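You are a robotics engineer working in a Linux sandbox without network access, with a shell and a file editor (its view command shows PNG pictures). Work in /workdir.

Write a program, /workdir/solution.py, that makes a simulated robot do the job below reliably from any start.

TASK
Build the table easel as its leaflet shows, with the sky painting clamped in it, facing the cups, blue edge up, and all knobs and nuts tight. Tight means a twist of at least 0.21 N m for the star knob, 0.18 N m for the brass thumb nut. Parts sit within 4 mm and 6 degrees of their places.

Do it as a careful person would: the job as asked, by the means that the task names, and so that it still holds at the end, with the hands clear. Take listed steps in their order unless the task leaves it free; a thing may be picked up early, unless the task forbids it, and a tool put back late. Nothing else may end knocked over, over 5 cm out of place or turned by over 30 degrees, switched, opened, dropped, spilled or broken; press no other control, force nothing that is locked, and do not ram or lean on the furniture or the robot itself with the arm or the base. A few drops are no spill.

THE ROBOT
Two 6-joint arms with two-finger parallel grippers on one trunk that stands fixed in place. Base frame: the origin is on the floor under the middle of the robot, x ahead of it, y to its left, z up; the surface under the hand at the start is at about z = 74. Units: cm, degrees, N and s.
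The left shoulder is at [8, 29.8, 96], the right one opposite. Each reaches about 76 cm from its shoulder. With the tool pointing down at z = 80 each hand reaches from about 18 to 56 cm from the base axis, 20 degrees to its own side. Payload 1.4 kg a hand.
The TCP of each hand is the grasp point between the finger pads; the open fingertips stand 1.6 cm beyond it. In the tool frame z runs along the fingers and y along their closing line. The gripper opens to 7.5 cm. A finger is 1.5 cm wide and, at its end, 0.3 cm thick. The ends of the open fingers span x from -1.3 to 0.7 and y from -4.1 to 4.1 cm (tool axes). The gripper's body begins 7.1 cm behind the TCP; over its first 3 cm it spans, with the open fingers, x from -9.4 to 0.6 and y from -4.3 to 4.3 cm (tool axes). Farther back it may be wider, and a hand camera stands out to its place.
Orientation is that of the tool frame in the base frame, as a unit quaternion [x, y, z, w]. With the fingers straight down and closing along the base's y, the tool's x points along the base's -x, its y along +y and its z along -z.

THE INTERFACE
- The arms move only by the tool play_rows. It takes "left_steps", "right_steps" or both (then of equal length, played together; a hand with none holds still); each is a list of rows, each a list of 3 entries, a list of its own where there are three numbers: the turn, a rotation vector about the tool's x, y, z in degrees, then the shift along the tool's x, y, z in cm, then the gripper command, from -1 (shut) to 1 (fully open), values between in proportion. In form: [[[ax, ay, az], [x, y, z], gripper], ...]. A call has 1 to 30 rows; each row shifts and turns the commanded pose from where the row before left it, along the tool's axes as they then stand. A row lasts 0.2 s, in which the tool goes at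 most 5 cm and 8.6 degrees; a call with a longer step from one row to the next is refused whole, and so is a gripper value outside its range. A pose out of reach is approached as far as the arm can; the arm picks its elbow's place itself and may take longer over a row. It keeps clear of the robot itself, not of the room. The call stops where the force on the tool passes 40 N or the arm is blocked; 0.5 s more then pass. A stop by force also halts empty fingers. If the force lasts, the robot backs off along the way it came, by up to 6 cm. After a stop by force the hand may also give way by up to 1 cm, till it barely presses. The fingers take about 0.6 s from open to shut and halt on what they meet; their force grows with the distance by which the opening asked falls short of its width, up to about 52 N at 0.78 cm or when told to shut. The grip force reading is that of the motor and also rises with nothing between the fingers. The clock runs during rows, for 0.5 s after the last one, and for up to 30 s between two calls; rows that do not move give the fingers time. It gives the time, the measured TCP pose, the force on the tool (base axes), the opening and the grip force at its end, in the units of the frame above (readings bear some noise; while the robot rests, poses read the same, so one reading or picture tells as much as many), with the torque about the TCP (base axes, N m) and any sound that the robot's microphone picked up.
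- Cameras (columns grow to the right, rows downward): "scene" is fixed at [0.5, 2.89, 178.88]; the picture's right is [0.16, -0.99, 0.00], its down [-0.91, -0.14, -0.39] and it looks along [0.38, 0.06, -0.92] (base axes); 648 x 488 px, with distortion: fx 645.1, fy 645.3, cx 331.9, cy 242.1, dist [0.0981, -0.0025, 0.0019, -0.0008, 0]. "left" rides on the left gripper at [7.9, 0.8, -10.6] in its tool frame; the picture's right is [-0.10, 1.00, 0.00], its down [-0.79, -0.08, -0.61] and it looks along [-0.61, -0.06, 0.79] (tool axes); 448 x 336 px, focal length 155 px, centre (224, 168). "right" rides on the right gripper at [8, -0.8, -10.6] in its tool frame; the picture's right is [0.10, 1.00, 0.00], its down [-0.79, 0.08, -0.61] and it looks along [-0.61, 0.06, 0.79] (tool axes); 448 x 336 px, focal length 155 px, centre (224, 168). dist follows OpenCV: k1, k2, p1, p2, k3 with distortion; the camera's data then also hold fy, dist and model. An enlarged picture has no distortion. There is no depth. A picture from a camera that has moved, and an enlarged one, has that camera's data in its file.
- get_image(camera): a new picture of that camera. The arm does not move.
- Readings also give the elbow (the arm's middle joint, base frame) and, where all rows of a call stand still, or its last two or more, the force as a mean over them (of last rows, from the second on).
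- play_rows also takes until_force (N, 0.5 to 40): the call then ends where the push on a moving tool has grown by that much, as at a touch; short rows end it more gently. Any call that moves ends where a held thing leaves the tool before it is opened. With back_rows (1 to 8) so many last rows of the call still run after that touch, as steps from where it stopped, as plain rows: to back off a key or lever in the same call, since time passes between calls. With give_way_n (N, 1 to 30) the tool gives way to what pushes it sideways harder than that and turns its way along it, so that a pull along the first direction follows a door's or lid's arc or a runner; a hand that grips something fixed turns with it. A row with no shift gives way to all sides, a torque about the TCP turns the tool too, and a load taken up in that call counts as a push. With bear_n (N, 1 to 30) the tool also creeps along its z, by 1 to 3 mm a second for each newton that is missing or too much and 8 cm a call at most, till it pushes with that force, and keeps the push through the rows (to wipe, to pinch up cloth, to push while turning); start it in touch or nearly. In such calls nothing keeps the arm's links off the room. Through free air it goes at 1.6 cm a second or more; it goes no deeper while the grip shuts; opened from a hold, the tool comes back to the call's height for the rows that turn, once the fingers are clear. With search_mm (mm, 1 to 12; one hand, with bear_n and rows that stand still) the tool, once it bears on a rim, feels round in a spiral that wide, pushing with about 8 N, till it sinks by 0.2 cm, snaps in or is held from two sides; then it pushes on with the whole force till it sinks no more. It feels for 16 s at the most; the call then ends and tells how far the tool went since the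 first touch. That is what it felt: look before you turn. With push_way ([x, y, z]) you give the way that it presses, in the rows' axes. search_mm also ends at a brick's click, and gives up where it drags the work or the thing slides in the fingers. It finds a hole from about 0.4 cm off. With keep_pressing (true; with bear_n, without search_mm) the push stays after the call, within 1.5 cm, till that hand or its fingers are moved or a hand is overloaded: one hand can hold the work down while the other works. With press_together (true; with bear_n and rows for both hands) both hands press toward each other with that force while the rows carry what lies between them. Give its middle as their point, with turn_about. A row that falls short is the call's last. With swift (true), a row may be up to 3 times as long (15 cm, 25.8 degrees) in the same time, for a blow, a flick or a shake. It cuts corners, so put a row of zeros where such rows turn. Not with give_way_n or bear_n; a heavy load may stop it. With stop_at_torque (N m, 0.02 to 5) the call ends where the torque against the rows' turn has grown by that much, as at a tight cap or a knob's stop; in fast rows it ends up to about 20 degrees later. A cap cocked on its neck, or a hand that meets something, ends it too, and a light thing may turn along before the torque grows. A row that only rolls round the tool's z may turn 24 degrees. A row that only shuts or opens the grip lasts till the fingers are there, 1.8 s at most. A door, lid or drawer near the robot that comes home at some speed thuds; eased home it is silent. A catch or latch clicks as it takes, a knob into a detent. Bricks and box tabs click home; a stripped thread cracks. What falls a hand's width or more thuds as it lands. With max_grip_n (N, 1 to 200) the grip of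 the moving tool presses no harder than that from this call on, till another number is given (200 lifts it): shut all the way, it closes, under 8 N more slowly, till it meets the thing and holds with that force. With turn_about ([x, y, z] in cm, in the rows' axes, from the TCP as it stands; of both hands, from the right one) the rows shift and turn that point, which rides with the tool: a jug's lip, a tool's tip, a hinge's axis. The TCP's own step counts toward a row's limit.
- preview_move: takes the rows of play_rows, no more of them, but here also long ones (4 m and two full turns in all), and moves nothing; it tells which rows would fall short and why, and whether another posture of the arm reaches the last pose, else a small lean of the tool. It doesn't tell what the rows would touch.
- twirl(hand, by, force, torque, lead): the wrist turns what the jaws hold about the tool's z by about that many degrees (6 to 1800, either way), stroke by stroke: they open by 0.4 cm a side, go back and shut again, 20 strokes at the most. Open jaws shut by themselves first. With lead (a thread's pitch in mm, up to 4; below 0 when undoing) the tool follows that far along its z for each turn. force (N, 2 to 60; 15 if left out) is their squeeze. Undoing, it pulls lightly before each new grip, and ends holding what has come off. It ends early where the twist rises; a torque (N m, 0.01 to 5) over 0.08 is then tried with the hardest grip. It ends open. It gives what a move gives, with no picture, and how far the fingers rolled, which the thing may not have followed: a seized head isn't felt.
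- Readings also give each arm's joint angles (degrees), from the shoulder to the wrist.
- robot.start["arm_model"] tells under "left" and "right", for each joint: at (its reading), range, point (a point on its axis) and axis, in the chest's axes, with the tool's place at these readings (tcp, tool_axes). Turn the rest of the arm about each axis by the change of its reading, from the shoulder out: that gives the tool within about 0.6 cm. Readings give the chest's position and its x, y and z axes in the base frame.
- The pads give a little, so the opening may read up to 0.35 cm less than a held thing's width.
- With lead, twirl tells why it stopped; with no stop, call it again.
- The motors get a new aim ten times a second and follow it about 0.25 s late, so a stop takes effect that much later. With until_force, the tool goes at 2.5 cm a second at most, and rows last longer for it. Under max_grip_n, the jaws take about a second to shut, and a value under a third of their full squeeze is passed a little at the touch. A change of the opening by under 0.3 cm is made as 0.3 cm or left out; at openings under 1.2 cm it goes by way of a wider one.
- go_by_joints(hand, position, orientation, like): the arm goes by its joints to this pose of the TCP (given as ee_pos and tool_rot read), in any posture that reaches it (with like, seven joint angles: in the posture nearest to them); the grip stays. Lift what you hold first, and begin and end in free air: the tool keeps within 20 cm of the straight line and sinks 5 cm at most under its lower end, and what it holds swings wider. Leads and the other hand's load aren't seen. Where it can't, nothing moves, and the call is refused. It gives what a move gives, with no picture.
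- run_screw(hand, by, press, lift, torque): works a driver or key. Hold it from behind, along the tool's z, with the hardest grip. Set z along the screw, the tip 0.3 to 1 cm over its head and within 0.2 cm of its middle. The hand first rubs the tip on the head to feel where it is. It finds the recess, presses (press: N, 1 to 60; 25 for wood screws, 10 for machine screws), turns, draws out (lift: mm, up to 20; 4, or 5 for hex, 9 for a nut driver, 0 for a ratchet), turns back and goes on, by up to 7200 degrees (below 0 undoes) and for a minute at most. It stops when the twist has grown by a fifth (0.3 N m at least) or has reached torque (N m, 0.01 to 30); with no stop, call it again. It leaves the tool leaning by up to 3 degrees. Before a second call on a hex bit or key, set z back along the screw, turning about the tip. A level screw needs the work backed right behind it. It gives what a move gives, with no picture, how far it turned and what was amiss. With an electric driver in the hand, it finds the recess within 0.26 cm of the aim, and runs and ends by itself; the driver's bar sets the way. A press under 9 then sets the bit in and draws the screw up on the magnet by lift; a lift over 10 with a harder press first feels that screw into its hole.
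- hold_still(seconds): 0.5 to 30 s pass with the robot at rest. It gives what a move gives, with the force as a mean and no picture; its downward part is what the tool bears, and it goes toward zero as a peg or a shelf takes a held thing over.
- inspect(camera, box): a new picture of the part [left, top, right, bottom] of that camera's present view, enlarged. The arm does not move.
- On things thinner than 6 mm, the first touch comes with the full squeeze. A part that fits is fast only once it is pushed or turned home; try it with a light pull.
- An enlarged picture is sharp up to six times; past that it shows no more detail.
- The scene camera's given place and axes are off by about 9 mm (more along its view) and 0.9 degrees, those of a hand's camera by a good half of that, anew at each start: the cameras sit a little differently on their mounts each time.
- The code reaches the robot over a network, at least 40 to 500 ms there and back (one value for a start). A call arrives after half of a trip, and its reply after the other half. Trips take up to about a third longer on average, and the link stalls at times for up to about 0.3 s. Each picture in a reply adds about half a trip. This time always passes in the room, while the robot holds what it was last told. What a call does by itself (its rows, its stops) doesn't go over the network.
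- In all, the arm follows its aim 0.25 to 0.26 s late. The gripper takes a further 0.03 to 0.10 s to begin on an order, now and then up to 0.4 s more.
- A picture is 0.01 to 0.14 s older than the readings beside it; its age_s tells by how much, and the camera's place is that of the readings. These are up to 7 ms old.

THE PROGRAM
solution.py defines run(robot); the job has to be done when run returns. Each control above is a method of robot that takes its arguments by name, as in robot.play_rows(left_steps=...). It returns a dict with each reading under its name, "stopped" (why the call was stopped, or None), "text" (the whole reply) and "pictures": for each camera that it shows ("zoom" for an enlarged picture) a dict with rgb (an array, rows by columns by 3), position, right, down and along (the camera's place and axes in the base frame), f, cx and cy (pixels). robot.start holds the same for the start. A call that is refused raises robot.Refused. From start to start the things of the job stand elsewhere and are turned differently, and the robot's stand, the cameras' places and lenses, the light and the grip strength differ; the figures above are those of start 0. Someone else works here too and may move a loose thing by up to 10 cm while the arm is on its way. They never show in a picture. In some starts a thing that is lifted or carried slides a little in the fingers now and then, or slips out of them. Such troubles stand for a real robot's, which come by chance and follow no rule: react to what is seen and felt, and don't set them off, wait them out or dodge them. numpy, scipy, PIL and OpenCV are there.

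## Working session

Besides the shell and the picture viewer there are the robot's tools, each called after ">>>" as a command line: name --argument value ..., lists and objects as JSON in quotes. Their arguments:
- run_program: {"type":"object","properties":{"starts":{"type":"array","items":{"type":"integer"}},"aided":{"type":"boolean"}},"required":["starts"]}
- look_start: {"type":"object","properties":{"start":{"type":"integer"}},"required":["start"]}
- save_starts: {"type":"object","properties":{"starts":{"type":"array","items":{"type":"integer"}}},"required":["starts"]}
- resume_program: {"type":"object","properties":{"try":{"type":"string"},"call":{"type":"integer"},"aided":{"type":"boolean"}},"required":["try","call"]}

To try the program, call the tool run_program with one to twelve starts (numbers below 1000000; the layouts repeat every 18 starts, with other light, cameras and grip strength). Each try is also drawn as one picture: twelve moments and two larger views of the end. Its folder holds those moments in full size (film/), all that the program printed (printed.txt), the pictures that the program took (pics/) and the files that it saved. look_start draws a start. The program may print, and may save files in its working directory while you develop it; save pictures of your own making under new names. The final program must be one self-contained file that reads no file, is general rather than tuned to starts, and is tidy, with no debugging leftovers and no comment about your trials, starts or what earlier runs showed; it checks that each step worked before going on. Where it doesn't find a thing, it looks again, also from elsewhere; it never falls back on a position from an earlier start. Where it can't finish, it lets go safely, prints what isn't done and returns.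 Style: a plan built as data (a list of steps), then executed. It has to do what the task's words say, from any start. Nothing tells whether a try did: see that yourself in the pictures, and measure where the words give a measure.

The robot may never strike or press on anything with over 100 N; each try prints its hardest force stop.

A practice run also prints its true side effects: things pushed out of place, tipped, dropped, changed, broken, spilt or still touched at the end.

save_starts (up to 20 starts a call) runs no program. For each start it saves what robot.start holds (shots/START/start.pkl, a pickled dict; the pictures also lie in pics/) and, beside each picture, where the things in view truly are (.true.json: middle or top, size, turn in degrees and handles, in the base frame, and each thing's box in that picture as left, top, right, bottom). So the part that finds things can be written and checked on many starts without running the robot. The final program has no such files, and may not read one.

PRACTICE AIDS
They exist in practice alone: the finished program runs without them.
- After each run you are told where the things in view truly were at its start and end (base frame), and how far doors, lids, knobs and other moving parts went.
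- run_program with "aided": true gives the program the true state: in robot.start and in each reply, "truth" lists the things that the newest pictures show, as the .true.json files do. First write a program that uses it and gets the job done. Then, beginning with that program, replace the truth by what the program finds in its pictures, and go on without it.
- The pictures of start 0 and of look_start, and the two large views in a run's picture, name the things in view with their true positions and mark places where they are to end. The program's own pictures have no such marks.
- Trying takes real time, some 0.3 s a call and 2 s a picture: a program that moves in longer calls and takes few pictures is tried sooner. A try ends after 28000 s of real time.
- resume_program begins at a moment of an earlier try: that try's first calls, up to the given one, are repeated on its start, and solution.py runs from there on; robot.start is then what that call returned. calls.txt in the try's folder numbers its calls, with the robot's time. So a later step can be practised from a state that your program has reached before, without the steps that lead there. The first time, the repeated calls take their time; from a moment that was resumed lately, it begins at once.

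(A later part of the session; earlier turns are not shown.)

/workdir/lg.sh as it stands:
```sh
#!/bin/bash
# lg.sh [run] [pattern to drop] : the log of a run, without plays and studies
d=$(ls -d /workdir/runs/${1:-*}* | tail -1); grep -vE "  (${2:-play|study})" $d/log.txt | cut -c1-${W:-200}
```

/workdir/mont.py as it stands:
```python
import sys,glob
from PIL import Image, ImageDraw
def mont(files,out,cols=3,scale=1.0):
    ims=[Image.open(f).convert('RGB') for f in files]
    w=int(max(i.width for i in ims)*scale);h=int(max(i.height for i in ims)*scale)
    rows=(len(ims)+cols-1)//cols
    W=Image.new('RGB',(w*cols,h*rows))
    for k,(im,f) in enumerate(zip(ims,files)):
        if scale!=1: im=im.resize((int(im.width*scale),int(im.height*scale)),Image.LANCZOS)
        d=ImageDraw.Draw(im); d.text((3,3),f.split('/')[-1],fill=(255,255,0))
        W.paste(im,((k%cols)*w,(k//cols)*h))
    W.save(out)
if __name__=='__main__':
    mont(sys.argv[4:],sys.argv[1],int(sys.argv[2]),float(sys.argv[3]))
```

```bash
cd /workdir; ./lg.sh 041_start126 | head -70 | cut -c1-170
```

```text
   0 #0 STEP 0 survey  cpu 0 real 0
  10 #8 find base 1.16 [33.6 16.  74. ] [ -0.   -0.  -93.2]
  10 #8 find beam 1.09 [18.  15.2 74. ] [ 0.   0.  89.3]
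  10 #8 find ledge 1.06 [29.6 50.  74. ] [  -0.    -0.  -167.7]
  10 #8 find clamp 1.07 [33.6 -8.8 74. ] [  0.    0.  -86.1]
  10 #8 find upright 1.17 [15.41 32.61 74.9 ] [-70.6  67.2 -67.2]
  10 #8 find upright 1.05 [17.07 37.55 74.9 ] [-72.1  64.8 -64.8]
  10 #8 find rail 1.06 [24.4 -6.4 74. ] [ 0.   0.  86.7]
  10 #8 find painting 1.07 [ 44.8 -15.2  74.8] [  0.   0. -85.]
  58 #22 find base 0.97 [31.82 14.74 74.  ] [ -0.   -0.  -94.4]
  58 #22 find beam 0.7 [16.  14.2 74. ] [ 0.   0.  87.3]
  58 #22 find ledge 1.02 [28.19 48.78 74.  ] [  -0.    -0.  -168.7]
  58 #22 find clamp 0.98 [31.23 -9.69 74.  ] [  0.    0.  -87.2]
  58 #22 find upright 1.15 [14.08 36.52 74.9 ] [-71.4  65.9 -65.9]
  58 #22 find upright 1.11 [13.78 31.83 74.9 ] [-70.   68.1 -68.1]
  58 #22 find rail 0.87 [22.14 -7.61 74.  ] [ 0.   0.  85.5]
  58 #22 find painting 0.86 [ 42.42 -16.36  74.8 ] [  0.   0. -86.]
  58 #22 find cup 0.82 [57.5  -2.22 74.  ] [0. 0. 0.]
  58 #22 find cup 0.56 [16.17 -2.44 74.  ] [ 0.  0. -0.]
  58 #22 find knob 0.86 [ 31.48 -25.35  74.  ] [0. 0. 0.]
  58 #22 find knob 0.72 [ 25.51 -26.16  74.  ] [0. 0. 0.]
  58 #22 find nut 0.96 [48.34  8.05 74.  ] [0. 0. 0.]
  58 #22 find nut 0.87 [45.1  34.96 74.  ] [ 0.  0. -0.]
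  58 #22 find peg 0.92 [21.07 19.93 74.  ] [0. 0. 0.]
  58 #22 find peg 0.82 [21.09 24.28 74.  ] [0. 0. 0.]
  58 #22 find beam 0.66 [16.05 14.14 74.  ] [ 0.   0.  87.3]
  58 #22 find cup 0.54 [16.23 -2.5  74.  ] [ 0.  0. -0.]
  58 #22 find knob 0.7 [ 25.47 -26.16  74.  ] [0. 0. 0.]
 130 #46 find base 0.8 [32.39 14.53 74.  ] [ -0.   -0.  -94.3]
 130 #46 find beam 0.58 [16.37 13.67 74.  ] [ 0.   0.  88.1]
 130 #46 find ledge 0.74 [28.45 48.28 74.  ] [  -0.    -0.  -168.7]
 130 #46 find clamp 0.69 [ 31.47 -10.18  74.  ] [  0.    0.  -87.2]
 130 #46 find upright 0.71 [14.32 31.62 74.9 ] [-70.   68.1 -68.1]
 130 #46 find rail 0.76 [22.38 -8.1  74.  ] [ 0.   0.  85.5]
 130 #46 find painting 0.75 [ 43.07 -16.69  74.8 ] [  0.    0.  -85.9]
 130 #46 find cup 0.7 [58.11 -2.4  74.  ] [0. 0. 0.]
 130 #46 find knob 0.77 [ 32.14 -25.71  74.  ] [0. 0. 0.]
 130 #46 find nut 0.75 [48.59  7.55 74.  ] [ 0.  0. -0.]
 130 #46 find peg 0.62 [21.66 24.07 74.  ] [0. 0. 0.]
 130 #46 find beam 1.02 [17.65 14.04 74.  ] [ 0.   0.  88.3]
 130 #46 find ledge 1.01 [29.62 48.6  74.  ] [  -0.    -0.  -168.7]
 130 #46 find clamp 0.88 [32.7  -9.78 74.  ] [  0.    0.  -87.1]
 130 #46 find upright 1.18 [15.5  36.35 74.9 ] [-71.4  65.9 -65.9]
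 130 #46 find upright 1.18 [15.22 31.68 74.9 ] [-70.   68.2 -68.2]
 130 #46 find rail 0.85 [23.65 -7.67 74.  ] [ 0.   0.  86.2]
 130 #46 find painting 0.8 [ 43.89 -16.56  74.8 ] [  0.    0.  -85.9]
 130 #46 find cup 0.77 [59.02 -2.38 74.  ] [0. 0. 0.]
 130 #46 find cup 0.75 [17.67 -2.47 74.  ] [0. 0. 0.]
 130 #46 find knob 0.82 [ 27.07 -26.3   74.  ] [ 0.  0. -0.]
 130 #46 find knob 0.79 [60.89 -4.89 74.  ] [0. 0. 0.]
 130 #46 find nut 0.95 [49.88  7.91 74.  ] [0. 0. 0.]
 130 #46 find nut 0.94 [46.55 34.8  74.  ] [0. 0. 0.]
 130 #46 find peg 0.88 [22.54 19.81 74.  ] [0. 0. 0.]
 130 #46 find peg 0.88 [22.58 24.14 74.  ] [0. 0. 0.]
 130 #46 STEP 1 mount foot beam cpu 162 real 381
 130 #46 shift peg left 2 [27. 42. 74.] [ 0.  0. 30.]
 166 #50 seek peg 0.2125 0.2125
 166 #50 TROUBLE mount the peg is not where it was
 173 #57 again peg 0.94 [21.6 19.6 74. ] [ 0.  0. -0.] [21.73 19.67 74.  ] [0. 0. 0.]
 173 #57 shift peg left 2 [27. 42. 74.] [ 0.  0. 30.]
 186 #61 seek peg 0.10144927536231885 0.8103448275862069
 186 #61 TROUBLE mount the peg is not where it was
 193 #68 again peg 0.96 [21.6 19.6 74. ] [ 0.  0. -0.] [21.84 21.5  74.  ] [ 0.  0. -0.]
 193 #68 shift peg left 2 [27. 42. 74.] [ 0.  0. 30.]
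 207 #72 seek peg 0.14705882352941177 0.6964285714285714
 207 #72 TROUBLE mount the peg is not where it was
 213 #79 again peg 0.94 [21.6 19.6 74. ] [ 0.  0. -0.] [21.81 21.48 74.  ] [ 0.  0. -0.]
 213 #79 shift peg left 2 [27. 42. 74.] [ 0.  0. 30.]
 227 #83 seek peg 0.1323529411764706 0.1323529411764706
 227 #83 TROUBLE mount the peg is not where it was
```

```bash
cd /workdir; ./lg.sh 041_start137 | cut -c1-170; ./lg.sh 041_start127 | grep -E "STEP|TROUBLE|shift|touch|again|relay|choose|sweep" | cut -c1-170
```

```text
   0 #0 STEP 0 survey  cpu 0 real 0
  10 #8 find base 1.16 [29.2  7.2 74. ] [  0.    0.  -88.9]
  10 #8 find beam 1.06 [17.6 13.6 74. ] [ 0.   0.  91.3]
  10 #8 find ledge 1.05 [29.2 44.  74. ] [  -0.    -0.  -167.4]
  10 #8 find clamp 1.02 [ 35.2 -17.6  74. ] [  0.    0.  -81.1]
  10 #8 find upright 1.21 [17.   28.43 74.9 ] [-69.2  69.4 -69.4]
  10 #8 find upright 1.18 [21.   36.07 74.9 ] [-69.1  69.5 -69.5]
  10 #8 find rail 1.1 [ 17.6 -12.   74. ] [ 0.   0.  83.3]
  10 #8 find painting 0.88 [ 47.6 -18.   74.8] [  0.    0.  104.1]
  30 #10 find painting 0.26 [40.8  3.2 74.8] [  0.    0.  -70.9]
  35 #12 find painting 0.2 [47.6 35.6 74.8] [ 0.   0.  86.7]
  40 #14 find painting 0.87 [ 46.  -14.8  74.8] [  0.    0.  -75.7]
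  46 #16 find painting 0.89 [ 46.4 -16.   74.8] [  0.    0.  -75.7]
  51 #18 find painting 0.81 [ 46.  -14.8  74.8] [  0.    0.  -74.9]
  63 #21 find painting 0.93 [ 45.6 -12.   74.8] [  0.    0.  -77.3]
  83 #28 find base 1.18 [29.22  7.09 74.  ] [  0.    0.  -88.4]
  83 #28 find beam 1.01 [17.25 13.29 74.  ] [ 0.   0.  92.1]
  83 #28 find ledge 1.04 [28.82 43.31 74.  ] [  -0.   -0. -167.]
  83 #28 find clamp 1.09 [ 35.09 -17.23  74.  ] [  0.    0.  -80.7]
  83 #28 find upright 1.11 [20.41 35.34 74.9 ] [-69.2  69.4 -69.4]
  83 #28 find upright 1.18 [16.67 28.06 74.9 ] [-69.3  69.3 -69.3]
  83 #28 find rail 1.1 [ 17.58 -11.72  74.  ] [ 0.   0.  83.7]
  83 #28 find painting 1.14 [ 47.03 -16.68  74.8 ] [  0.    0.  -75.3]
  83 #28 find cup 0.92 [ 17.92 -25.78  74.  ] [ 0.  0. -0.]
  83 #28 find cup 0.79 [ 28.23 -30.26  74.  ] [0. 0. 0.]
  83 #28 find knob 1.06 [41.27  4.41 74.  ] [ 0.  0. -0.]
  83 #28 find knob 1.03 [49.99  2.1  74.  ] [0. 0. 0.]
  83 #28 find nut 1.01 [ 23.03 -13.67  74.  ] [0. 0. 0.]
  83 #28 find nut 0.95 [53.17 22.06 74.  ] [ 0.  0. -0.]
  83 #28 find peg 0.97 [53.13 12.75 74.  ] [ 0.  0. -0.]
  83 #28 find peg 0.92 [43.52 10.91 74.  ] [ 0.  0. -0.]
  83 #28 find cup 0.79 [ 28.06 -30.14  74.  ] [ 0.  0. -0.]
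  83 #28 STEP 1 mount foot beam cpu 74 real 272
  83 #28 TROUBLE mount no hand can bring the beam to its seat
  83 #28 TROUBLE mount no hand can bring the beam to its seat
  83 #28 TROUBLE mount no hand can bring the beam to its seat
  83 #28 TROUBLE mount no hand can bring the beam to its seat
  83 #28 TROUBLE mount no hand can bring the beam to its seat
  83 #28 TROUBLE mount no hand can bring the beam to its seat
  83 #28 TROUBLE mount no hand can bring the beam to its seat
  83 #28 TROUBLE mount no hand can bring the beam to its seat
  83 #28 END cpu 76 real 277
   0 #0 STEP 0 survey  cpu 1 real 0
  74 #30 STEP 1 mount foot beam cpu 62 real 247
  74 #30 choose beam 1.7 left 1
 112 #33 TROUBLE mount the beam is not where it was
 120 #40 again beam 1.17 [55.6 12.8 74. ] [ 0.   0.  84.4] [55.48  9.22 74.  ] [ 0.   0.  84.4]
 120 #40 choose beam 3.7 left 2
 186 #74 STEP 2 mount left knob cpu 69 real 314
 186 #74 choose knob 2.4 right 3
 252 #111 STEP 3 tighten left knob cpu 75 real 363
 485 #213 STEP 4 mount right knob cpu 82 real 546
 485 #213 choose knob 2.7 right 3
 561 #256 STEP 5 tighten right knob cpu 87 real 596
 775 #352 STEP 6 gather  cpu 93 real 802
 775 #352 STEP 7 face_easel  cpu 94 real 803
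 775 #352 shift clamp right 16 [ 45. -21.  74.] [  -0.   -0. -165.]
 857 #375 shift base right 1 [40.  2. 74.] [  0.   0. -60.]
 919 #402 STEP 8 gather  cpu 136 real 1006
 919 #402 STEP 9 lay_ready  cpu 137 real 1007
 919 #402 relay ledge inf inf
 919 #402 relay clamp inf inf
 919 #402 STEP 10 mount right upright cpu 141 real 1012
 919 #402 choose upright 5.0 left 1
1009 #446 STEP 11 mount left upright cpu 147 real 1092
1009 #446 choose upright 8.0 left 2
1098 #491 STEP 12 mount right peg cpu 153 real 1181
1098 #491 choose peg 2.9 left 0
1187 #537 STEP 13 mount left peg cpu 164 real 1311
1187 #537 choose peg 6.0 left 7
1293 #592 STEP 14 mount ledge cpu 173 real 1414
1293 #592 shift ledge left 6 [48. 42. 74.] [ 0.  0. 45.]
1335 #610 choose ledge 1.2 left 2
1423 #659 STEP 15 mount painting cpu 180 real 1570
1423 #659 choose painting 7.9 left 14
1432 #663 TROUBLE mount the painting is not where it was
1442 #671 again painting 1.15 [ 60.  -15.6  74.8] [  0.   0. -89.] [ 61.51 -16.04  74.8 ] [  0.    0.  -86.4]
1442 #671 choose painting 7.1 left 14
1517 #707 STEP 16 mount top clamp cpu 189 real 1686
1517 #707 TROUBLE mount no hand can bring the clamp to its seat
1517 #707 TROUBLE mount no hand can bring the clamp to its seat
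1517 #707 TROUBLE mount no hand can bring the clamp to its seat
1517 #707 TROUBLE mount no hand can bring the clamp to its seat
1517 #707 TROUBLE mount no hand can bring the clamp to its seat
1517 #707 TROUBLE mount no hand can bring the clamp to its seat
1517 #707 TROUBLE mount no hand can bring the clamp to its seat
1517 #707 TROUBLE mount no hand can bring the clamp to its seat
```

```bash
cd /workdir; for s in 129 132 133 136 131; do echo == $s; ./lg.sh 041_start$s | grep -E "TROUBLE|shift|touch|again|sweep|snug|END" | cut -c1-150; done
```

```text
== 129
 407 #200 shift painting right 8 [27.  6. 74.] [  -0.   -0. -120.]
 459 #219 sweep knob right 15 [ 71.11 -11.35  74.3 ] [ 0.  0. 45.] [-8.1  8.1  0. ]
 536 #261 again knob 1.13 [64.8  2.  74. ] [ 0.  0. -0.] [64.84  2.14 74.  ] [ 0.  0. -0.]
 763 #375 sweep nut right 15 [66.89  4.12 74.3 ] [ 0.  0. 10.] [ 1.3 -7.3  0. ]
 853 #418 again nut 0.87 [73.2 -4.4 74. ] [ 0.  0. -0.] [73.71 -4.5  74.  ] [0. 0. 0.]
 853 #418 sweep nut right 15 [ 71.56 -10.11  74.3 ] [ 0.  0. 45.] [-8.1  8.1  0. ]
 941 #464 again nut 0.89 [65.6  2.8 74. ] [ 0.  0. -0.] [65.69  2.93 74.  ] [ 0.  0. -0.]
 941 #464 shift painting right 6 [ 30. -18.  74.] [  -0.   -0. -150.]
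 979 #467 TROUBLE face_easel the painting is not where it was
 986 #474 again painting 1.11 [26.8  6.  74.8] [ 0.   0.  59.9] [26.89  5.97 74.  ] [  -0.    -0.  -120.1]
 986 #474 shift painting right 0 [ 30. -18.  74.] [ 0.  0. 30.]
1024 #477 TROUBLE face_easel the painting is not where it was
1031 #484 again painting 0.94 [26.8  5.6 74. ] [  -0.    -0.  -120.1] [26.7   5.75 74.8 ] [ 0.  0. 61.]
1031 #484 shift painting right 6 [ 30. -18.  74.] [  -0.   -0. -150.]
1098 #502 shift base left 0 [38. 14. 74.] [  0.   0. -50.]
1142 #522 shift nut left 2 [57. -3. 74.] [  0.   0. -75.]
1561 #762 shift painting right 6 [ 30. -18.  74.] [  -0.   -0. -120.]
1738 #856 touch painting right [39.83 10.13 91.97] [-42.9 103.5  30. ] [[0.7, 0.6, -0.0]]
1767 #868 snug 0.02 [([38.0, 14.0, 77.5], -49.0, 0), ([40.1, 15.8, 97.5], -48.0, 0)]
2491 #1284 END cpu 385 real 3016
== 132
 694 #346 touch clamp right [62.84 -3.89 77.26] [-99.6  99.6 -13.3] [[-0.0, 0.0, 0.0], [-4.5, 0.0, 0.0]]
 718 #354 TROUBLE gather the right hand falls short
 718 #354 touch clamp right [62.8  -3.93 77.26] [-99.6  99.6 -13.3] [[-0.0, 0.0, 0.0], [-4.5, 0.0, 0.0]]
 752 #375 again clamp 1.24 [56.4 -4.  74. ] [  0.    0.  -88.9] [55.72 -4.08 74.  ] [  0.    0.  -87.7]
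 752 #375 shift base left 0 [38.  8. 74.] [  0.   0. -80.]
 824 #396 shift peg left 1 [21. 30. 74.] [ 0.  0. 75.]
 869 #422 shift ledge left 12 [54. 39. 74.] [  0.   0. -60.]
1839 #991 shift clamp right 19 [27. 30. 74.] [ -0.  -0. -90.]
1854 #998 TROUBLE mount the clamp is not where it was
1867 #1006 again clamp 1.24 [56.4 -4.4 74. ] [  0.    0.  -88.8] [56.6  -4.27 74.  ] [  0.   0. -89.]
1867 #1006 shift clamp right 19 [27. 30. 74.] [ -0.  -0. -90.]
2850 #1550 END cpu 350 real 3571
== 133
 736 #315 shift painting right 6 [48. -3. 74.] [  -0.   -0. -135.]
 780 #319 TROUBLE gather the painting is not where it was
 787 #326 again painting 1.13 [44.8 -5.6 74.8] [ -0.   -0.  -90.8] [44.75 -5.81 74.8 ] [ -0.   -0.  -90.8]
 787 #326 touch rail right [17.66 -3.78 75.94] [  91.2 -118.9  -43.3] [[0.0, 0.0, 0.0], [4.3, 1.2, 0.0]]
 832 #344 again rail 1.23 [22.  -2.8 74. ] [ 0.   0.  79.6] [22.28 -2.61 74.  ] [ 0.   0.  81.8]
 832 #344 shift clamp left 0 [33. -6. 74.] [  0.   0. -60.]
 908 #363 shift base left 0 [34. 20. 74.] [  0.   0. -50.]
 945 #380 shift peg left 5 [ 27. -12.  74.] [  0.   0. -60.]
 998 #404 shift ledge left 6 [42. 51. 74.] [  0.   0. -30.]
1339 #567 shift peg right 7 [39.  0. 74.] [0. 0. 0.]
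1753 #760 touch painting right [35.95 15.74 92.06] [-42.9 103.5  30. ] [[0.7, 0.6, -0.0]]
1787 #772 snug 0.26 [([33.5, 19.7, 77.5], -52.0, 0), ([35.6, 21.3, 97.5], -51.0, 0)]
2378 #1058 TROUBLE mount the nut is not where it was
2383 #1065 again nut 0.87 [40.8 29.2 74. ] [0. 0. 0.] [51.14 37.48 74.  ] [  0.1  -0.2 -14.8]
2397 #1069 TROUBLE mount the nut is not where it was
2406 #1076 again nut 0.89 [40.8 29.2 74. ] [0. 0. 0.] [40.8 29.2 74. ] [0. 0. 0.]
2419 #1080 TROUBLE mount the nut is not where it was
2427 #1087 again nut 0.88 [40.8 29.2 74. ] [0. 0. 0.] [40.8 29.2 74. ] [0. 0. 0.]
2441 #1091 TROUBLE mount the nut is not where it was
2449 #1098 again nut 0.84 [40.8 29.2 74. ] [0. 0. 0.] [40.8 29.2 74. ] [0. 0. 0.]
2462 #1102 TROUBLE mount the nut is not where it was
2470 #1109 again nut 0.88 [40.8 29.2 74. ] [0. 0. 0.] [40.8 29.2 74. ] [0. 0. 0.]
2484 #1113 TROUBLE mount the nut is not where it was
2492 #1120 again nut 0.86 [51.6 37.6 74. ] [ 0.  0. -0.] [40.8 29.2 74. ] [0. 0. 0.]
2916 #1336 touch cup left [25.68 20.32 80.21] [127.3 127.3   0. ] [[-0.0, -0.0, -0.4]]
2943 #1348 snug 0.13 [([33.5, 19.7, 77.5], -52.0, 0), ([26.1, 22.8, 76.7], 79.0, 0)]
3064 #1405 END cpu 389 real 3657
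== 136
 111 #33 TROUBLE mount the beam is not where it was
 118 #40 again beam 1.07 [24.8  4.  74. ] [ 0.   0.  78.3] [24.73  3.9  74.  ] [ 0.   0.  78.2]
 745 #397 shift base right 0 [38.  2. 74.] [  0.   0. -80.]
 821 #417 shift ledge left 9 [54. 42. 74.] [0. 0. 0.]
 868 #437 shift nut right 3 [ 30. -18.  74.] [ 0.  0. 30.]
1567 #834 touch painting right [37.84 -2.46 92.15] [-14.4 109.3  10.1] [[0.9, 0.2, -0.0]]
1592 #844 snug 0.33 [([38.4, 2.2, 77.5], -78.0, 0), ([41.0, 2.6, 97.5], -78.0, 0)]
1592 #844 touch painting right [38.21 -1.66 92.94] [-68.2  88.9 -30. ] [[1.0, 0.2, -0.0]]
1607 #853 snug -0.15 [([38.4, 2.2, 77.5], -78.0, 0), ([41.0, 2.6, 97.5], -78.0, 0)]
2331 #1270 TROUBLE mount the right hand was stopped
2486 #1355 END cpu 308 real 3060
== 131
 119 #33 TROUBLE mount the beam is not where it was
 126 #40 again beam 1.11 [24.8  4.8 74. ] [ 0.  0. 93.] [24.42  4.6  74.  ] [ 0.   0.  93.5]
 780 #361 shift upright left 3 [27.05  8.4  74.9 ] [ -15.7 -119.3  119.3]
 858 #381 shift base left 1 [40. 12. 74.] [  0.   0. -60.]
 895 #399 shift ledge left 6 [48. 42. 74.] [0. 0. 0.]
 954 #425 TROUBLE mount the upright is not where it was
 961 #432 again upright 0.93 [27.15  9.12 74.9 ] [ -20.1 -116.7  116.7] [26.98  8.62 75.02] [ -15.6 -119.6  119. ]
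1589 #759 TROUBLE mount the rail is not where it was
1601 #767 again rail 1.0 [ 26.4 -18.4  74. ] [ 0.   0.  68.7] [ 26.29 -18.56  74.  ] [ 0.   0.  68.8]
2628 #1316 END cpu 297 real 3224
```

```bash
cd /workdir; grep -E "study|STEP|seek" runs/041_start126/log.txt | cut -c1-260 | sed -n '1,200p' | awk 'NR<=22 || (NR>=118 && NR<=150)'; grep -c study runs/041_start126/log.txt
```

```text
   0 #0 STEP 0 survey  cpu 0 real 0
  10 #8   study 1 
  10 #8   study 2 base 0.92/1370 beam 0.99/301 ledge 0.80/829 clamp 0.98/702 upright 0.97/600 upright 0.82/469 rail 0.89/353 painting 0.88/975
  26 #10   study 3 base 0.81/270 beam 0.64/149 ledge 0.81/220 clamp 0.72/40 upright 0.95/179 upright 0.82/174 rail 0.00/0 painting 0.86/36
  35 #13   study 4 base 0.92/78 clamp 0.95/128 rail 0.98/94 painting 0.91/95
  39 #15   study 5 base 0.97/39 clamp 0.83/88 painting 0.83/60
  42 #17   study 6 base 0.89/131 clamp 0.98/129 painting 0.89/158
  46 #19   study 7 base 0.96/178 beam 1.00/56 clamp 0.96/118 rail 1.00/96 painting 0.90/42
  51 #21   study 8 base 0.98/233 beam 0.95/131 ledge 0.95/178 clamp 0.86/74 upright 0.80/138 upright 0.83/133 rail 0.88/8 painting 0.87/181
  58 #22   study 9 robot 1.00/47 robot 1.00/47
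  58 #22   study 10 robot 0.99/275 robot 1.00/270
  58 #22   study 11 base 0.92/1370 beam 1.00/182 ledge 0.81/802 clamp 0.98/701 upright 0.97/588 upright 0.85/445 rail 0.89/354 painting 0.88/974
  58 #22   study 12 base 0.80/269 beam 0.68/122 ledge 0.84/215 clamp 0.73/41 upright 0.98/163 upright 0.87/175 rail 0.00/0 painting 0.86/36
  58 #22   study 13 base 0.91/78 clamp 0.94/128 rail 0.97/94 painting 0.93/97
  58 #22   study 14 base 0.98/54 clamp 0.86/86 painting 0.88/68
  58 #22   study 15 base 0.87/131 clamp 0.98/129 painting 0.90/158
  58 #22   study 16 base 0.95/178 beam 1.00/50 clamp 0.97/117 rail 1.00/96 painting 0.91/64
  58 #22   study 17 base 0.97/233 beam 0.95/123 ledge 0.95/177 clamp 0.86/74 upright 0.79/135 upright 0.87/137 rail 0.88/8 painting 0.87/181
  58 #22   study 18 base 0.92/1370 beam 0.99/188 ledge 0.80/829 clamp 0.98/701 upright 0.97/589 upright 0.85/448 rail 0.89/354 painting 0.87/975 robot 0.19/447
  58 #22   study 19 base 0.81/269 beam 0.63/97 ledge 0.85/215 clamp 0.73/41 upright 0.97/147 upright 0.91/157 painting 0.86/36 robot 0.10/104
  58 #22   study 20 base 0.97/78 clamp 0.94/128 rail 0.96/94 painting 0.92/96 robot 0.70/149
  58 #22   study 21 base 0.96/53 clamp 0.85/87 painting 0.87/68 robot 0.22/130
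 130 #46   study 117 base 0.93/222
 130 #46   study 118 base 0.92/1372 robot 1.00/457
 130 #46   study 119 base 0.81/270 robot 0.98/53
 130 #46   study 120 base 0.81/75 robot 1.00/130
 130 #46   study 121 base 0.96/53 robot 1.00/138
 130 #46   study 122 base 0.93/130
 130 #46   study 123 base 0.99/178 robot 0.98/177
 130 #46   study 124 base 0.97/233 robot 0.98/53
 130 #46   study 125 base 0.93/1339 robot 0.99/207
 130 #46   study 126 base 0.78/106 robot 1.00/76
 130 #46   study 127 base 0.99/211 robot 0.78/117
 130 #46   study 128 base 1.00/215 robot 0.95/134
 130 #46   study 129 robot 1.00/77
 130 #46   study 130 base 0.96/143
 130 #46   study 131 base 0.97/87 robot 0.99/132
 130 #46   study 132 base 0.92/107
 130 #46   study 133 base 0.95/224 robot 0.99/103
 130 #46   study 134 robot 0.98/188 robot 0.99/188
 130 #46   study 135 robot 0.99/550 robot 1.00/540
 130 #46   study 136 base 0.92/1370 beam 1.00/189 ledge 0.80/819 clamp 0.98/702 upright 0.97/431 upright 0.97/590 rail 0.89/354 painting 0.88/974 cup 0.74/295 cup 0.86/50 knob 0.60/88 knob 0.87/31 nut 0.97/157 nut 0.80/111 peg 0.86/101 peg 0.78/106
 130 #46   study 137 base 0.81/269 beam 0.66/124 ledge 0.85/215 clamp 0.73/41 upright 0.96/170 upright 0.98/162 rail 0.00/0 painting 0.86/36 cup 0.76/29 nut 0.72/18 nut 0.80/15 peg 0.97/30 peg 0.75/32
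 130 #46   study 138 base 0.87/78 clamp 0.95/128 rail 0.98/94 painting 0.92/96 cup 0.83/12 knob 0.94/31 nut 0.78/9
 130 #46   study 139 base 0.98/54 clamp 0.86/87 painting 0.88/68 knob 0.90/30
 130 #46   study 140 base 0.79/132 clamp 0.98/129 painting 0.89/159 cup 0.83/24 knob 0.00/7 nut 0.82/22 nut 0.75/20
 130 #46   study 141 base 0.97/178 beam 1.00/50 clamp 0.97/116 rail 0.99/97 painting 0.88/64 cup 0.97/35 cup 0.60/40 nut 0.89/28
 130 #46   study 142 base 0.98/233 beam 0.95/125 ledge 0.98/178 clamp 0.86/74 upright 0.91/131 upright 0.80/134 rail 0.88/8 painting 0.87/180 cup 1.00/27 knob 0.06/17 nut 0.89/19 peg 0.76/29 peg 0.86/28
 130 #46   study 143 base 0.93/1335 ledge 0.81/795 clamp 0.99/667 upright 0.96/424 upright 0.97/564 rail 0.99/76 painting 0.88/887 cup 0.75/296 knob 0.57/89 knob 0.76/34 nut 0.93/143 nut 0.79/129 peg 0.83/105 peg 0.82/106
 130 #46   study 144 base 0.74/106 ledge 0.98/206 upright 0.72/162 upright 0.98/180 nut 0.87/23
 130 #46   study 145 base 0.42/186 beam 0.68/106 clamp 0.14/37 upright 0.22/145 rail 0.75/36 nut 0.05/21 peg 0.06/18 peg 0.15/20
 130 #46   study 146 base 0.50/230 beam 0.60/151 ledge 0.25/284 clamp 0.45/129 upright 0.38/157 upright 0.29/154 rail 0.70/123 painting 0.52/137 cup 0.11/38 knob 0.14/21 nut 0.00/9 peg 0.00/15 peg 0.06/16
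 130 #46   study 147 painting 0.89/146 knob 0.82/33
 130 #46   study 148 base 0.93/145 ledge 0.92/50 clamp 0.97/150 upright 0.74/34 upright 0.97/35 painting 0.84/129 cup 0.91/22 knob 0.27/15 nut 0.64/11 nut 0.53/15
 130 #46   study 149 base 0.99/89 clamp 0.91/97 rail 0.64/69 painting 0.87/134 cup 0.80/25 cup 0.83/12 knob 0.72/40 knob 0.32/19
190
```

View /workdir/runs/041_start126/film.png

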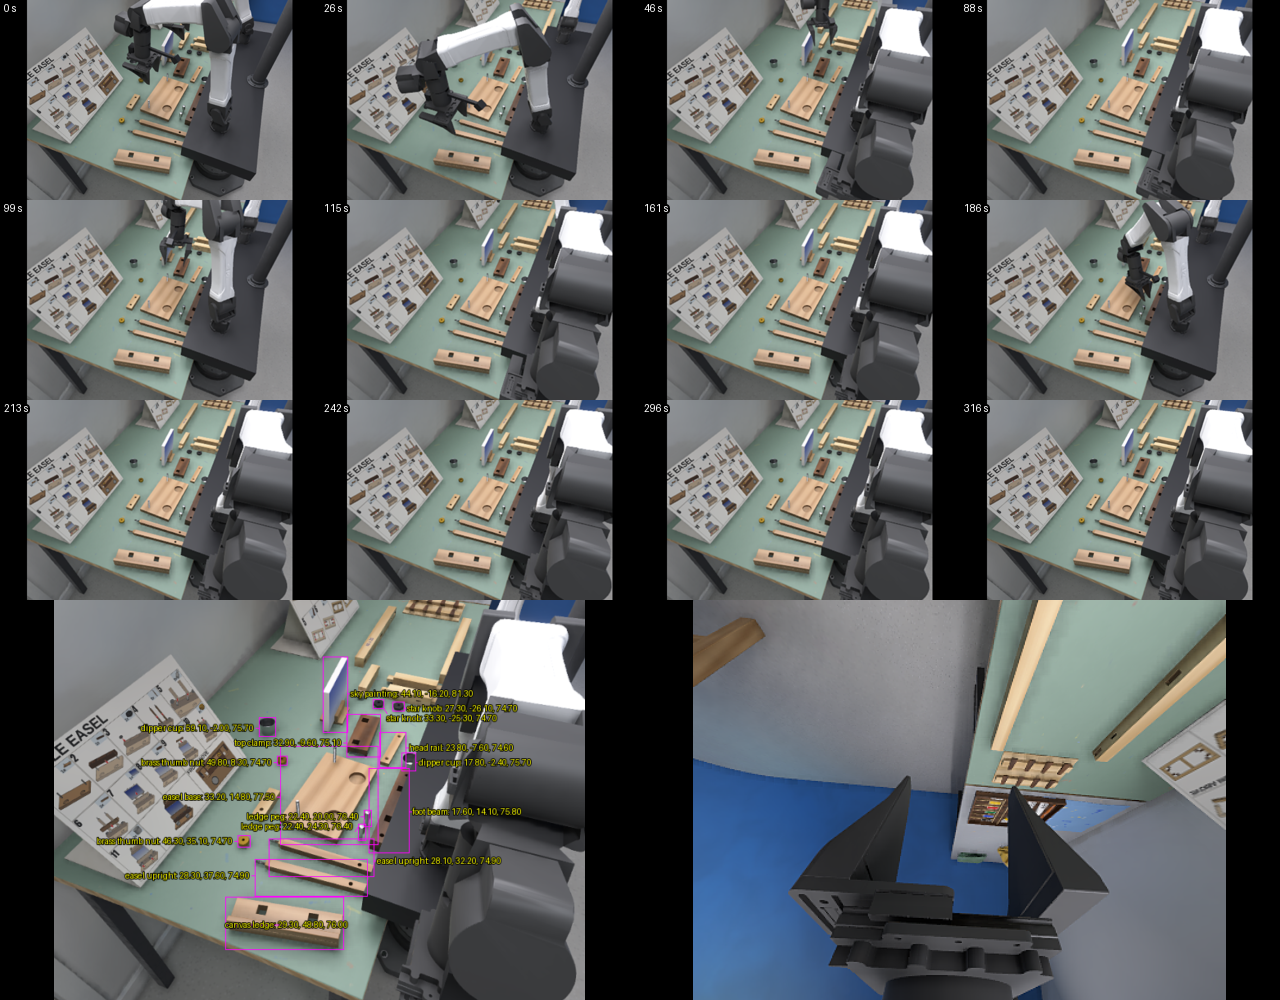

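```bash
cd /workdir; grep -nE "study|seek|play" runs/041_start126/log.txt | awk -F'#' '{split($2,a," "); if (a[1]>=46 && a[1]<=61) print}' | tail -24 | cut -c1-230; grep -E "play" runs/041_start126/log.txt | head -32 | cut -c1-100
```

```text
230: 130 #46   study 156 base 0.79/132 clamp 0.98/129 painting 0.90/160 cup 0.83/24 nut 0.91/22 nut 0.79/19
231: 130 #46   study 157 base 0.97/177 beam 0.95/63 clamp 0.97/116 rail 0.99/97 painting 0.87/62 cup 0.97/35 cup 0.48/52 knob 0.31/13 nut 0.86/28 robot 0.98/176
232: 130 #46   study 158 base 0.98/233 beam 0.97/173 ledge 0.98/178 clamp 0.88/73 upright 0.90/136 upright 0.79/143 rail 0.88/8 painting 0.87/181 cup 1.00/27 knob 0.06/17 nut 0.89/19 peg 0.76/29 peg 0.86/28 robot 0.98/53
233: 130 #46   study 159 base 0.93/1335 beam 1.00/105 ledge 0.81/788 clamp 0.99/667 upright 0.96/437 upright 0.97/590 rail 0.92/252 painting 0.88/886 cup 0.75/296 knob 0.58/89 knob 0.76/34 nut 0.92/143 nut 0.79/129 peg 0.82/105 pe
234: 130 #46   study 160 base 0.75/106 ledge 0.98/206 upright 0.71/178 upright 0.98/180 nut 0.83/23 robot 0.99/77
235: 130 #46   study 161 base 0.41/190 beam 0.69/135 clamp 0.23/40 upright 0.20/132 rail 0.74/39 nut 0.00/21 nut 0.00/11 peg 0.00/17 peg 0.00/19 robot 0.70/117
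236: 130 #46   study 162 base 0.49/230 beam 0.55/171 ledge 0.37/295 clamp 0.49/128 upright 0.09/169 upright 0.30/164 rail 0.71/121 painting 0.49/138 cup 0.07/54 knob 0.32/28 nut 0.00/10 peg 0.12/16 peg 0.27/15 robot 0.95/133
237: 130 #46   study 163 painting 0.97/147 knob 0.70/33 robot 0.99/77
238: 130 #46   study 164 base 0.92/144 ledge 0.88/49 clamp 0.95/150 upright 0.73/33 upright 0.97/35 painting 0.84/129 cup 1.00/22 knob 0.27/15 nut 0.64/11 nut 0.53/15
239: 130 #46   study 165 base 0.99/89 clamp 0.90/96 rail 0.74/69 painting 0.88/132 cup 0.81/26 cup 0.56/18 knob 0.72/40 knob 0.26/19 robot 0.99/132
240: 130 #46   study 166 base 0.87/107 upright 0.54/13 upright 0.86/29 painting 0.98/121 cup 0.91/32 knob 0.35/17 nut 0.92/26 nut 0.84/25
241: 130 #46   study 167 base 0.96/223 beam 0.98/114 clamp 0.95/130 upright 0.73/30 rail 0.94/103 painting 0.97/95 cup 0.76/55 knob 0.73/33 nut 0.73/11 nut 0.71/21 peg 0.93/15 robot 0.99/103
244: 161 #47   play l 1  [  6.62  60.4  107.93] F [-0.3, -0.1, 0.3] M [0.02, 0.0, 0.01] gap 2.81 
245: 166 #48   play l 21  [22.3  19.33 83.47] F [0.8, -0.1, 1.4] M [0.04, 0.01, -0.09] gap 2.81 
246: 166 #50   study 168 base 0.65/207 beam 0.68/395 ledge 0.05/63 clamp 0.24/50 upright 0.29/224 upright 0.28/206 rail 0.51/90 painting 0.15/20 cup 0.28/39 knob 0.27/30 nut 0.03/37 peg 0.09/77 peg 0.08/64 robot 1.00/107 robot 0.9
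247: 166 #50   study 169 base 0.67/209 beam 0.72/397 ledge 0.18/51 clamp 0.28/50 upright 0.31/225 upright 0.14/207 rail 0.48/90 painting 0.05/19 cup 0.26/39 knob 0.07/30 nut 0.05/37 peg 0.21/47 peg 0.05/65 robot 1.00/106 robot 0.9
248: 166 #50 seek peg 0.2125 0.2125
250: 173 #51   play l 21  [  6.19  60.08 108.41] F [1.1, -0.2, -0.5] M [0.04, 0.04, 0.09] gap 2.81 
251: 173 #57   study 170 base 0.91/1369 beam 1.00/260 ledge 0.80/856 clamp 0.98/676 upright 0.97/461 upright 0.97/638 rail 0.89/358 painting 0.87/887 cup 0.74/295 cup 0.77/60 knob 0.64/77 knob 0.86/35 nut 0.95/133 nut 0.85/116 peg
254: 181 #58   play l 1  [  6.18  60.08 108.42] F [0.1, 0.2, -0.1] M [0.01, 0.0, 0.04] gap 2.81 
255: 186 #59   play l 21  [22.78 18.78 83.67] F [0.5, 0.0, 1.7] M [0.04, 0.02, -0.07] gap 2.81 
256: 186 #61   study 171 base 0.67/245 beam 0.68/374 ledge 0.11/36 clamp 0.16/44 upright 0.26/222 upright 0.28/206 rail 0.53/91 painting 0.05/22 cup 0.21/39 knob 0.41/29 nut 0.06/36 peg 0.12/69 peg 0.08/65 robot 1.00/103 robot 0.9
257: 186 #61   study 172 base 0.69/250 beam 0.72/374 ledge 0.10/30 clamp 0.29/45 upright 0.12/223 upright 0.12/208 rail 0.51/91 painting 0.10/21 cup 0.21/38 knob 0.34/29 nut 0.08/36 peg 0.78/59 peg 0.12/65 robot 1.00/103 robot 0.9
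258: 186 #61 seek peg 0.10144927536231885 0.8103448275862069
   4 #1   play l 18  [  6.12  60.74 107.76] F [0.2, -1.5, -2.3] M [0.07, 0.02, 0.06] gap 7.51 
  10 #2   play r 24  [  5.98 -60.8  107.86] F [0.3, -2.7, 3.1] M [0.02, 0.01, -0.02] gap 7.51 
  26 #9   play l 15  [30.76 44.77 96.15] F [-3.5, -1.7, -0.4] M [-0.01, -0.04, -0.02] gap 7.51 
  32 #11   play l 18  [  7.31  59.7  106.86] F [1.2, 0.0, -2.3] M [-0.05, 0.02, -0.01] gap 7.51 
  35 #12   play r 15  [ 30.85 -44.78  95.98] F [-3.7, 1.6, -0.9] M [0.02, -0.02, -0.04] gap 7.51 
  39 #14   play r 13  [ 33.13 -31.35  95.3 ] F [3.4, 0.1, 0.9] M [-0.01, 0.03, -0.04] gap 7.51 
  42 #16   play r 11  [ 42.29 -22.65  98.32] F [-3.9, -0.2, -0.7] M [0.03, -0.03, 0.03] gap 7.51 
  46 #18   play r 13  [31.4  -1.74 96.22] F [0.6, -0.5, 0.0] M [0.02, -0.01, 0.04] gap 7.51 
  51 #20   play r 16  [38.21 -0.95 97.41] F [-3.8, -4.0, -1.5] M [0.01, 0.04, -0.05] gap 7.51 
  58 #22   play r 28  [  6.43 -62.65 109.38] F [0.7, -2.5, 2.0] M [-0.07, -0.02, 0.02] gap 7.51 
  93 #29   play l 13  [33.27 37.85 98.39] F [-1.0, 0.9, 1.8] M [0.04, -0.04, -0.06] gap 7.51 
  99 #31   play l 21  [30.81 14.67 97.01] F [-4.0, 3.4, -2.0] M [-0.02, -0.05, 0.03] gap 7.51 
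 103 #33   play l 13  [31.17 19.13 95.97] F [-1.2, 0.4, -0.4] M [0.03, -0.02, -0.08] gap 7.51 
 108 #35   play l 19  [  6.63  60.35 107.9 ] F [-0.7, -3.2, -3.0] M [0.0, 0.0, 0.02] gap 7.51 
 111 #36   play r 14  [ 33.54 -38.67  98.19] F [2.1, -1.1, 2.1] M [0.0, 0.0, 0.04] gap 7.51 
 115 #38   play r 15  [ 46.84 -38.41 100.79] F [-4.0, 0.7, -3.0] M [0.01, 0.0, -0.04] gap 7.51 
 119 #40   play r 11  [ 31.94 -14.41  96.71] F [1.5, 1.1, 0.4] M [0.08, 0.05, -0.03] gap 7.51 
 122 #42   play r 12  [ 46.93  -6.95 101.03] F [-0.3, 0.2, 0.0] M [-0.05, 0.0, 0.04] gap 7.51 
 125 #44   play r 8  [ 31.66 -19.04  95.48] F [-1.2, 0.2, -1.7] M [0.04, -0.05, 0.05] gap 7.51 
 130 #46   play r 20  [  5.56 -62.81 108.79] F [0.0, -2.0, 1.1] M [0.0, -0.01, -0.03] gap 7.51 
 161 #47   play l 1  [  6.62  60.4  107.93] F [-0.3, -0.1, 0.3] M [0.02, 0.0, 0.01] gap 2.81 
 166 #48   play l 21  [22.3  19.33 83.47] F [0.8, -0.1, 1.4] M [0.04, 0.01, -0.09] gap 2.81 
 173 #51   play l 21  [  6.19  60.08 108.41] F [1.1, -0.2, -0.5] M [0.04, 0.04, 0.09] gap 2.81 
 181 #58   play l 1  [  6.18  60.08 108.42] F [0.1, 0.2, -0.1] M [0.01, 0.0, 0.04] gap 2.81 
 186 #59   play l 21  [22.78 18.78 83.67] F [0.5, 0.0, 1.7] M [0.04, 0.02, -0.07] gap 2.81 
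 193 #62   play l 21  [  6.21  60.57 108.15] F [-0.2, 2.5, 1.9] M [0.0, 0.0, 0.04] gap 2.81 
 202 #69   play l 1  [  6.23  60.52 108.12] F [0.0, 1.3, 0.6] M [0.05, 0.01, 0.03] gap 2.81 
 207 #70   play l 21  [22.85 18.9  83.62] F [-0.4, -0.4, 1.1] M [0.04, -0.02, -0.02] gap 2.81 
 213 #73   play l 21  [  6.34  60.49 107.98] F [0.0, -0.1, -2.7] M [0.04, 0.01, 0.02] gap 2.81 
 222 #80   play l 1  [  6.32  60.5  108.07] F [-0.4, 0.5, -1.5] M [0.06, 0.01, 0.02] gap 2.81 
 227 #81   play l 21  [22.54 18.94 83.72] F [2.4, -1.0, -0.5] M [0.07, 0.07, -0.04] gap 2.81 
 234 #84   play l 21  [  6.32  60.28 107.84] F [0.2, 2.4, 0.4] M [0.05, 0.01, 0.04] gap 2.81 
```

```bash
cd /workdir; python mont.py tmp/a.png 2 1.4 runs/041_start126/v003.jpg runs/041_start126/v160.jpg runs/041_start126/v161.jpg runs/041_start126/v162.jpg; cat t36.py; cat t29.py | head -60
```

```text
import sys,os,pickle,numpy as np,builtins
os.chdir('/workdir/tmp')
G={'__name__':'sol'}; exec(compile(open('/workdir/solution.py').read(),'solution.py','exec'),G); builtins._G=G
globals().update({k:v for k,v in G.items() if not k.startswith('__')})
def load(run,k):
    class U(pickle.Unpickler):
        def persistent_load(self,p): return None if p=='robot' else SHAPES[p]
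    return U(open('/workdir/runs/%s/state_%d.pkl'%(run,k),'rb')).load()[1]
if __name__=='__main__':
  for run in ('037_start72','037_start61','037_start65'):
    W=load(run,1); part=W.loose('beam')[0]; print(run,fmt(part.T),fmt(W.fixtures[0].T))
    offsets = np.array([over(part, lift[2, 3]) for lift in LIFT]); obs=W.fixed_things([part]); puts=W.puts(SEATS['foot beam'],obs)
    for arm in W.arms:
        for i,g in list(enumerate(HANDLING['beam'].grasps))[4:]:
            for T in TWO_WAYS:
                qs=[arm.joints_for(o@part.T@T@g.pose,1) for o in offsets]
                if slack(np.array(qs)).min()>-5: print(arm.side,i,(part.T@T@g.pose)[:3,3].round(1),'slack %.0f'%slack(np.array(qs)).min(),'own',[round(arm.room([q],7.5,[]),2) for q in qs],'stand %.2f'%arm.room(qs,7.5,W.fixtures[:1],own=False),'all %.2f'%arm.room(qs,7.5,obs,own=False),'strain %.1f'%strain(arm,offsets@part.T@T@g.pose),(arm,g) in puts)
import sys
sys.argv=sys.argv
from replay import *
import numpy as np
def rp(d,stop,src=None):
    d=os.path.abspath(d); code=open(src or d+'/solution.py').read(); os.makedirs('/workdir/tmp/replay',exist_ok=True); os.chdir('/workdir/tmp/replay')
    G={'__name__':'sol'}; exec(compile(code,'solution.py','exec'),G); G['Rec'].save=lambda *a:None; G['checkpoint']=lambda *a:True
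    shoot=G['Shop'].shoot; G['SHOTS']=[]
    def keep(self,*a,**k): G['W']=self; v=shoot(self,*a,**k); G['SHOTS']=G['SHOTS'][-5:]+[v]; return v
    G['Shop'].shoot=keep
    return G
import pickle,builtins
def load(G,d,k,robot):
    builtins._G=G
    class U(pickle.Unpickler):
        def persistent_load(self,k): return robot if k=='robot' else G['SHAPES'][k]
    return U(open('%s/state_%d.pkl'%(d,k),'rb')).load()
def resume(run,k,stop,src=None,patch=None):
    """replay run from step k till call stop"""
    d='/workdir/runs/'+run; G=rp(d,stop,src); R=Replay(d,10**9)
    import re; n0=int(re.search(r'#(\d+)',open(d+'/log.txt').read())[1]); R.n=n0
    c,w=load(G,d,k,R)
    while R.n<c: pickle.load(R.f); R.n+=1
    R.stop=stop; G['_C'][0]=c; G['W']=w
    if patch: patch(G)
    try:
        for step in G['PLAN'][k:]: G['attempt'](w,step)
    except End: pass
    os.chdir('/workdir'); return G
if __name__=='__main__':
    exec(open('/workdir/dev.py').read())
    ims=[]
    for run,stop in (('034_start54',35),('034_start56',34),('034_start62',34),('034_start63',34)):
        G=resume(run,1,stop); w=G['W']
        for v in G['SHOTS'][-2:]:
            arm=w.arms[0] if w.arms[0].reading[1,3]<45 else w.arms[1]
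            im=draw(v,arm.fingers,w.screens(),2 if v.size[0]<500 else 1.4)
            ims.append(im)
        print(run,[ (a.side,fmt(inv(a.mount)@a.camera.local)) if 0 else untwist(inv(a.mount)@a.camera.local) for a in w.arms])
    sheet(ims[:2]+ims[2:8:2]+ims[3:4],cols=2)
```

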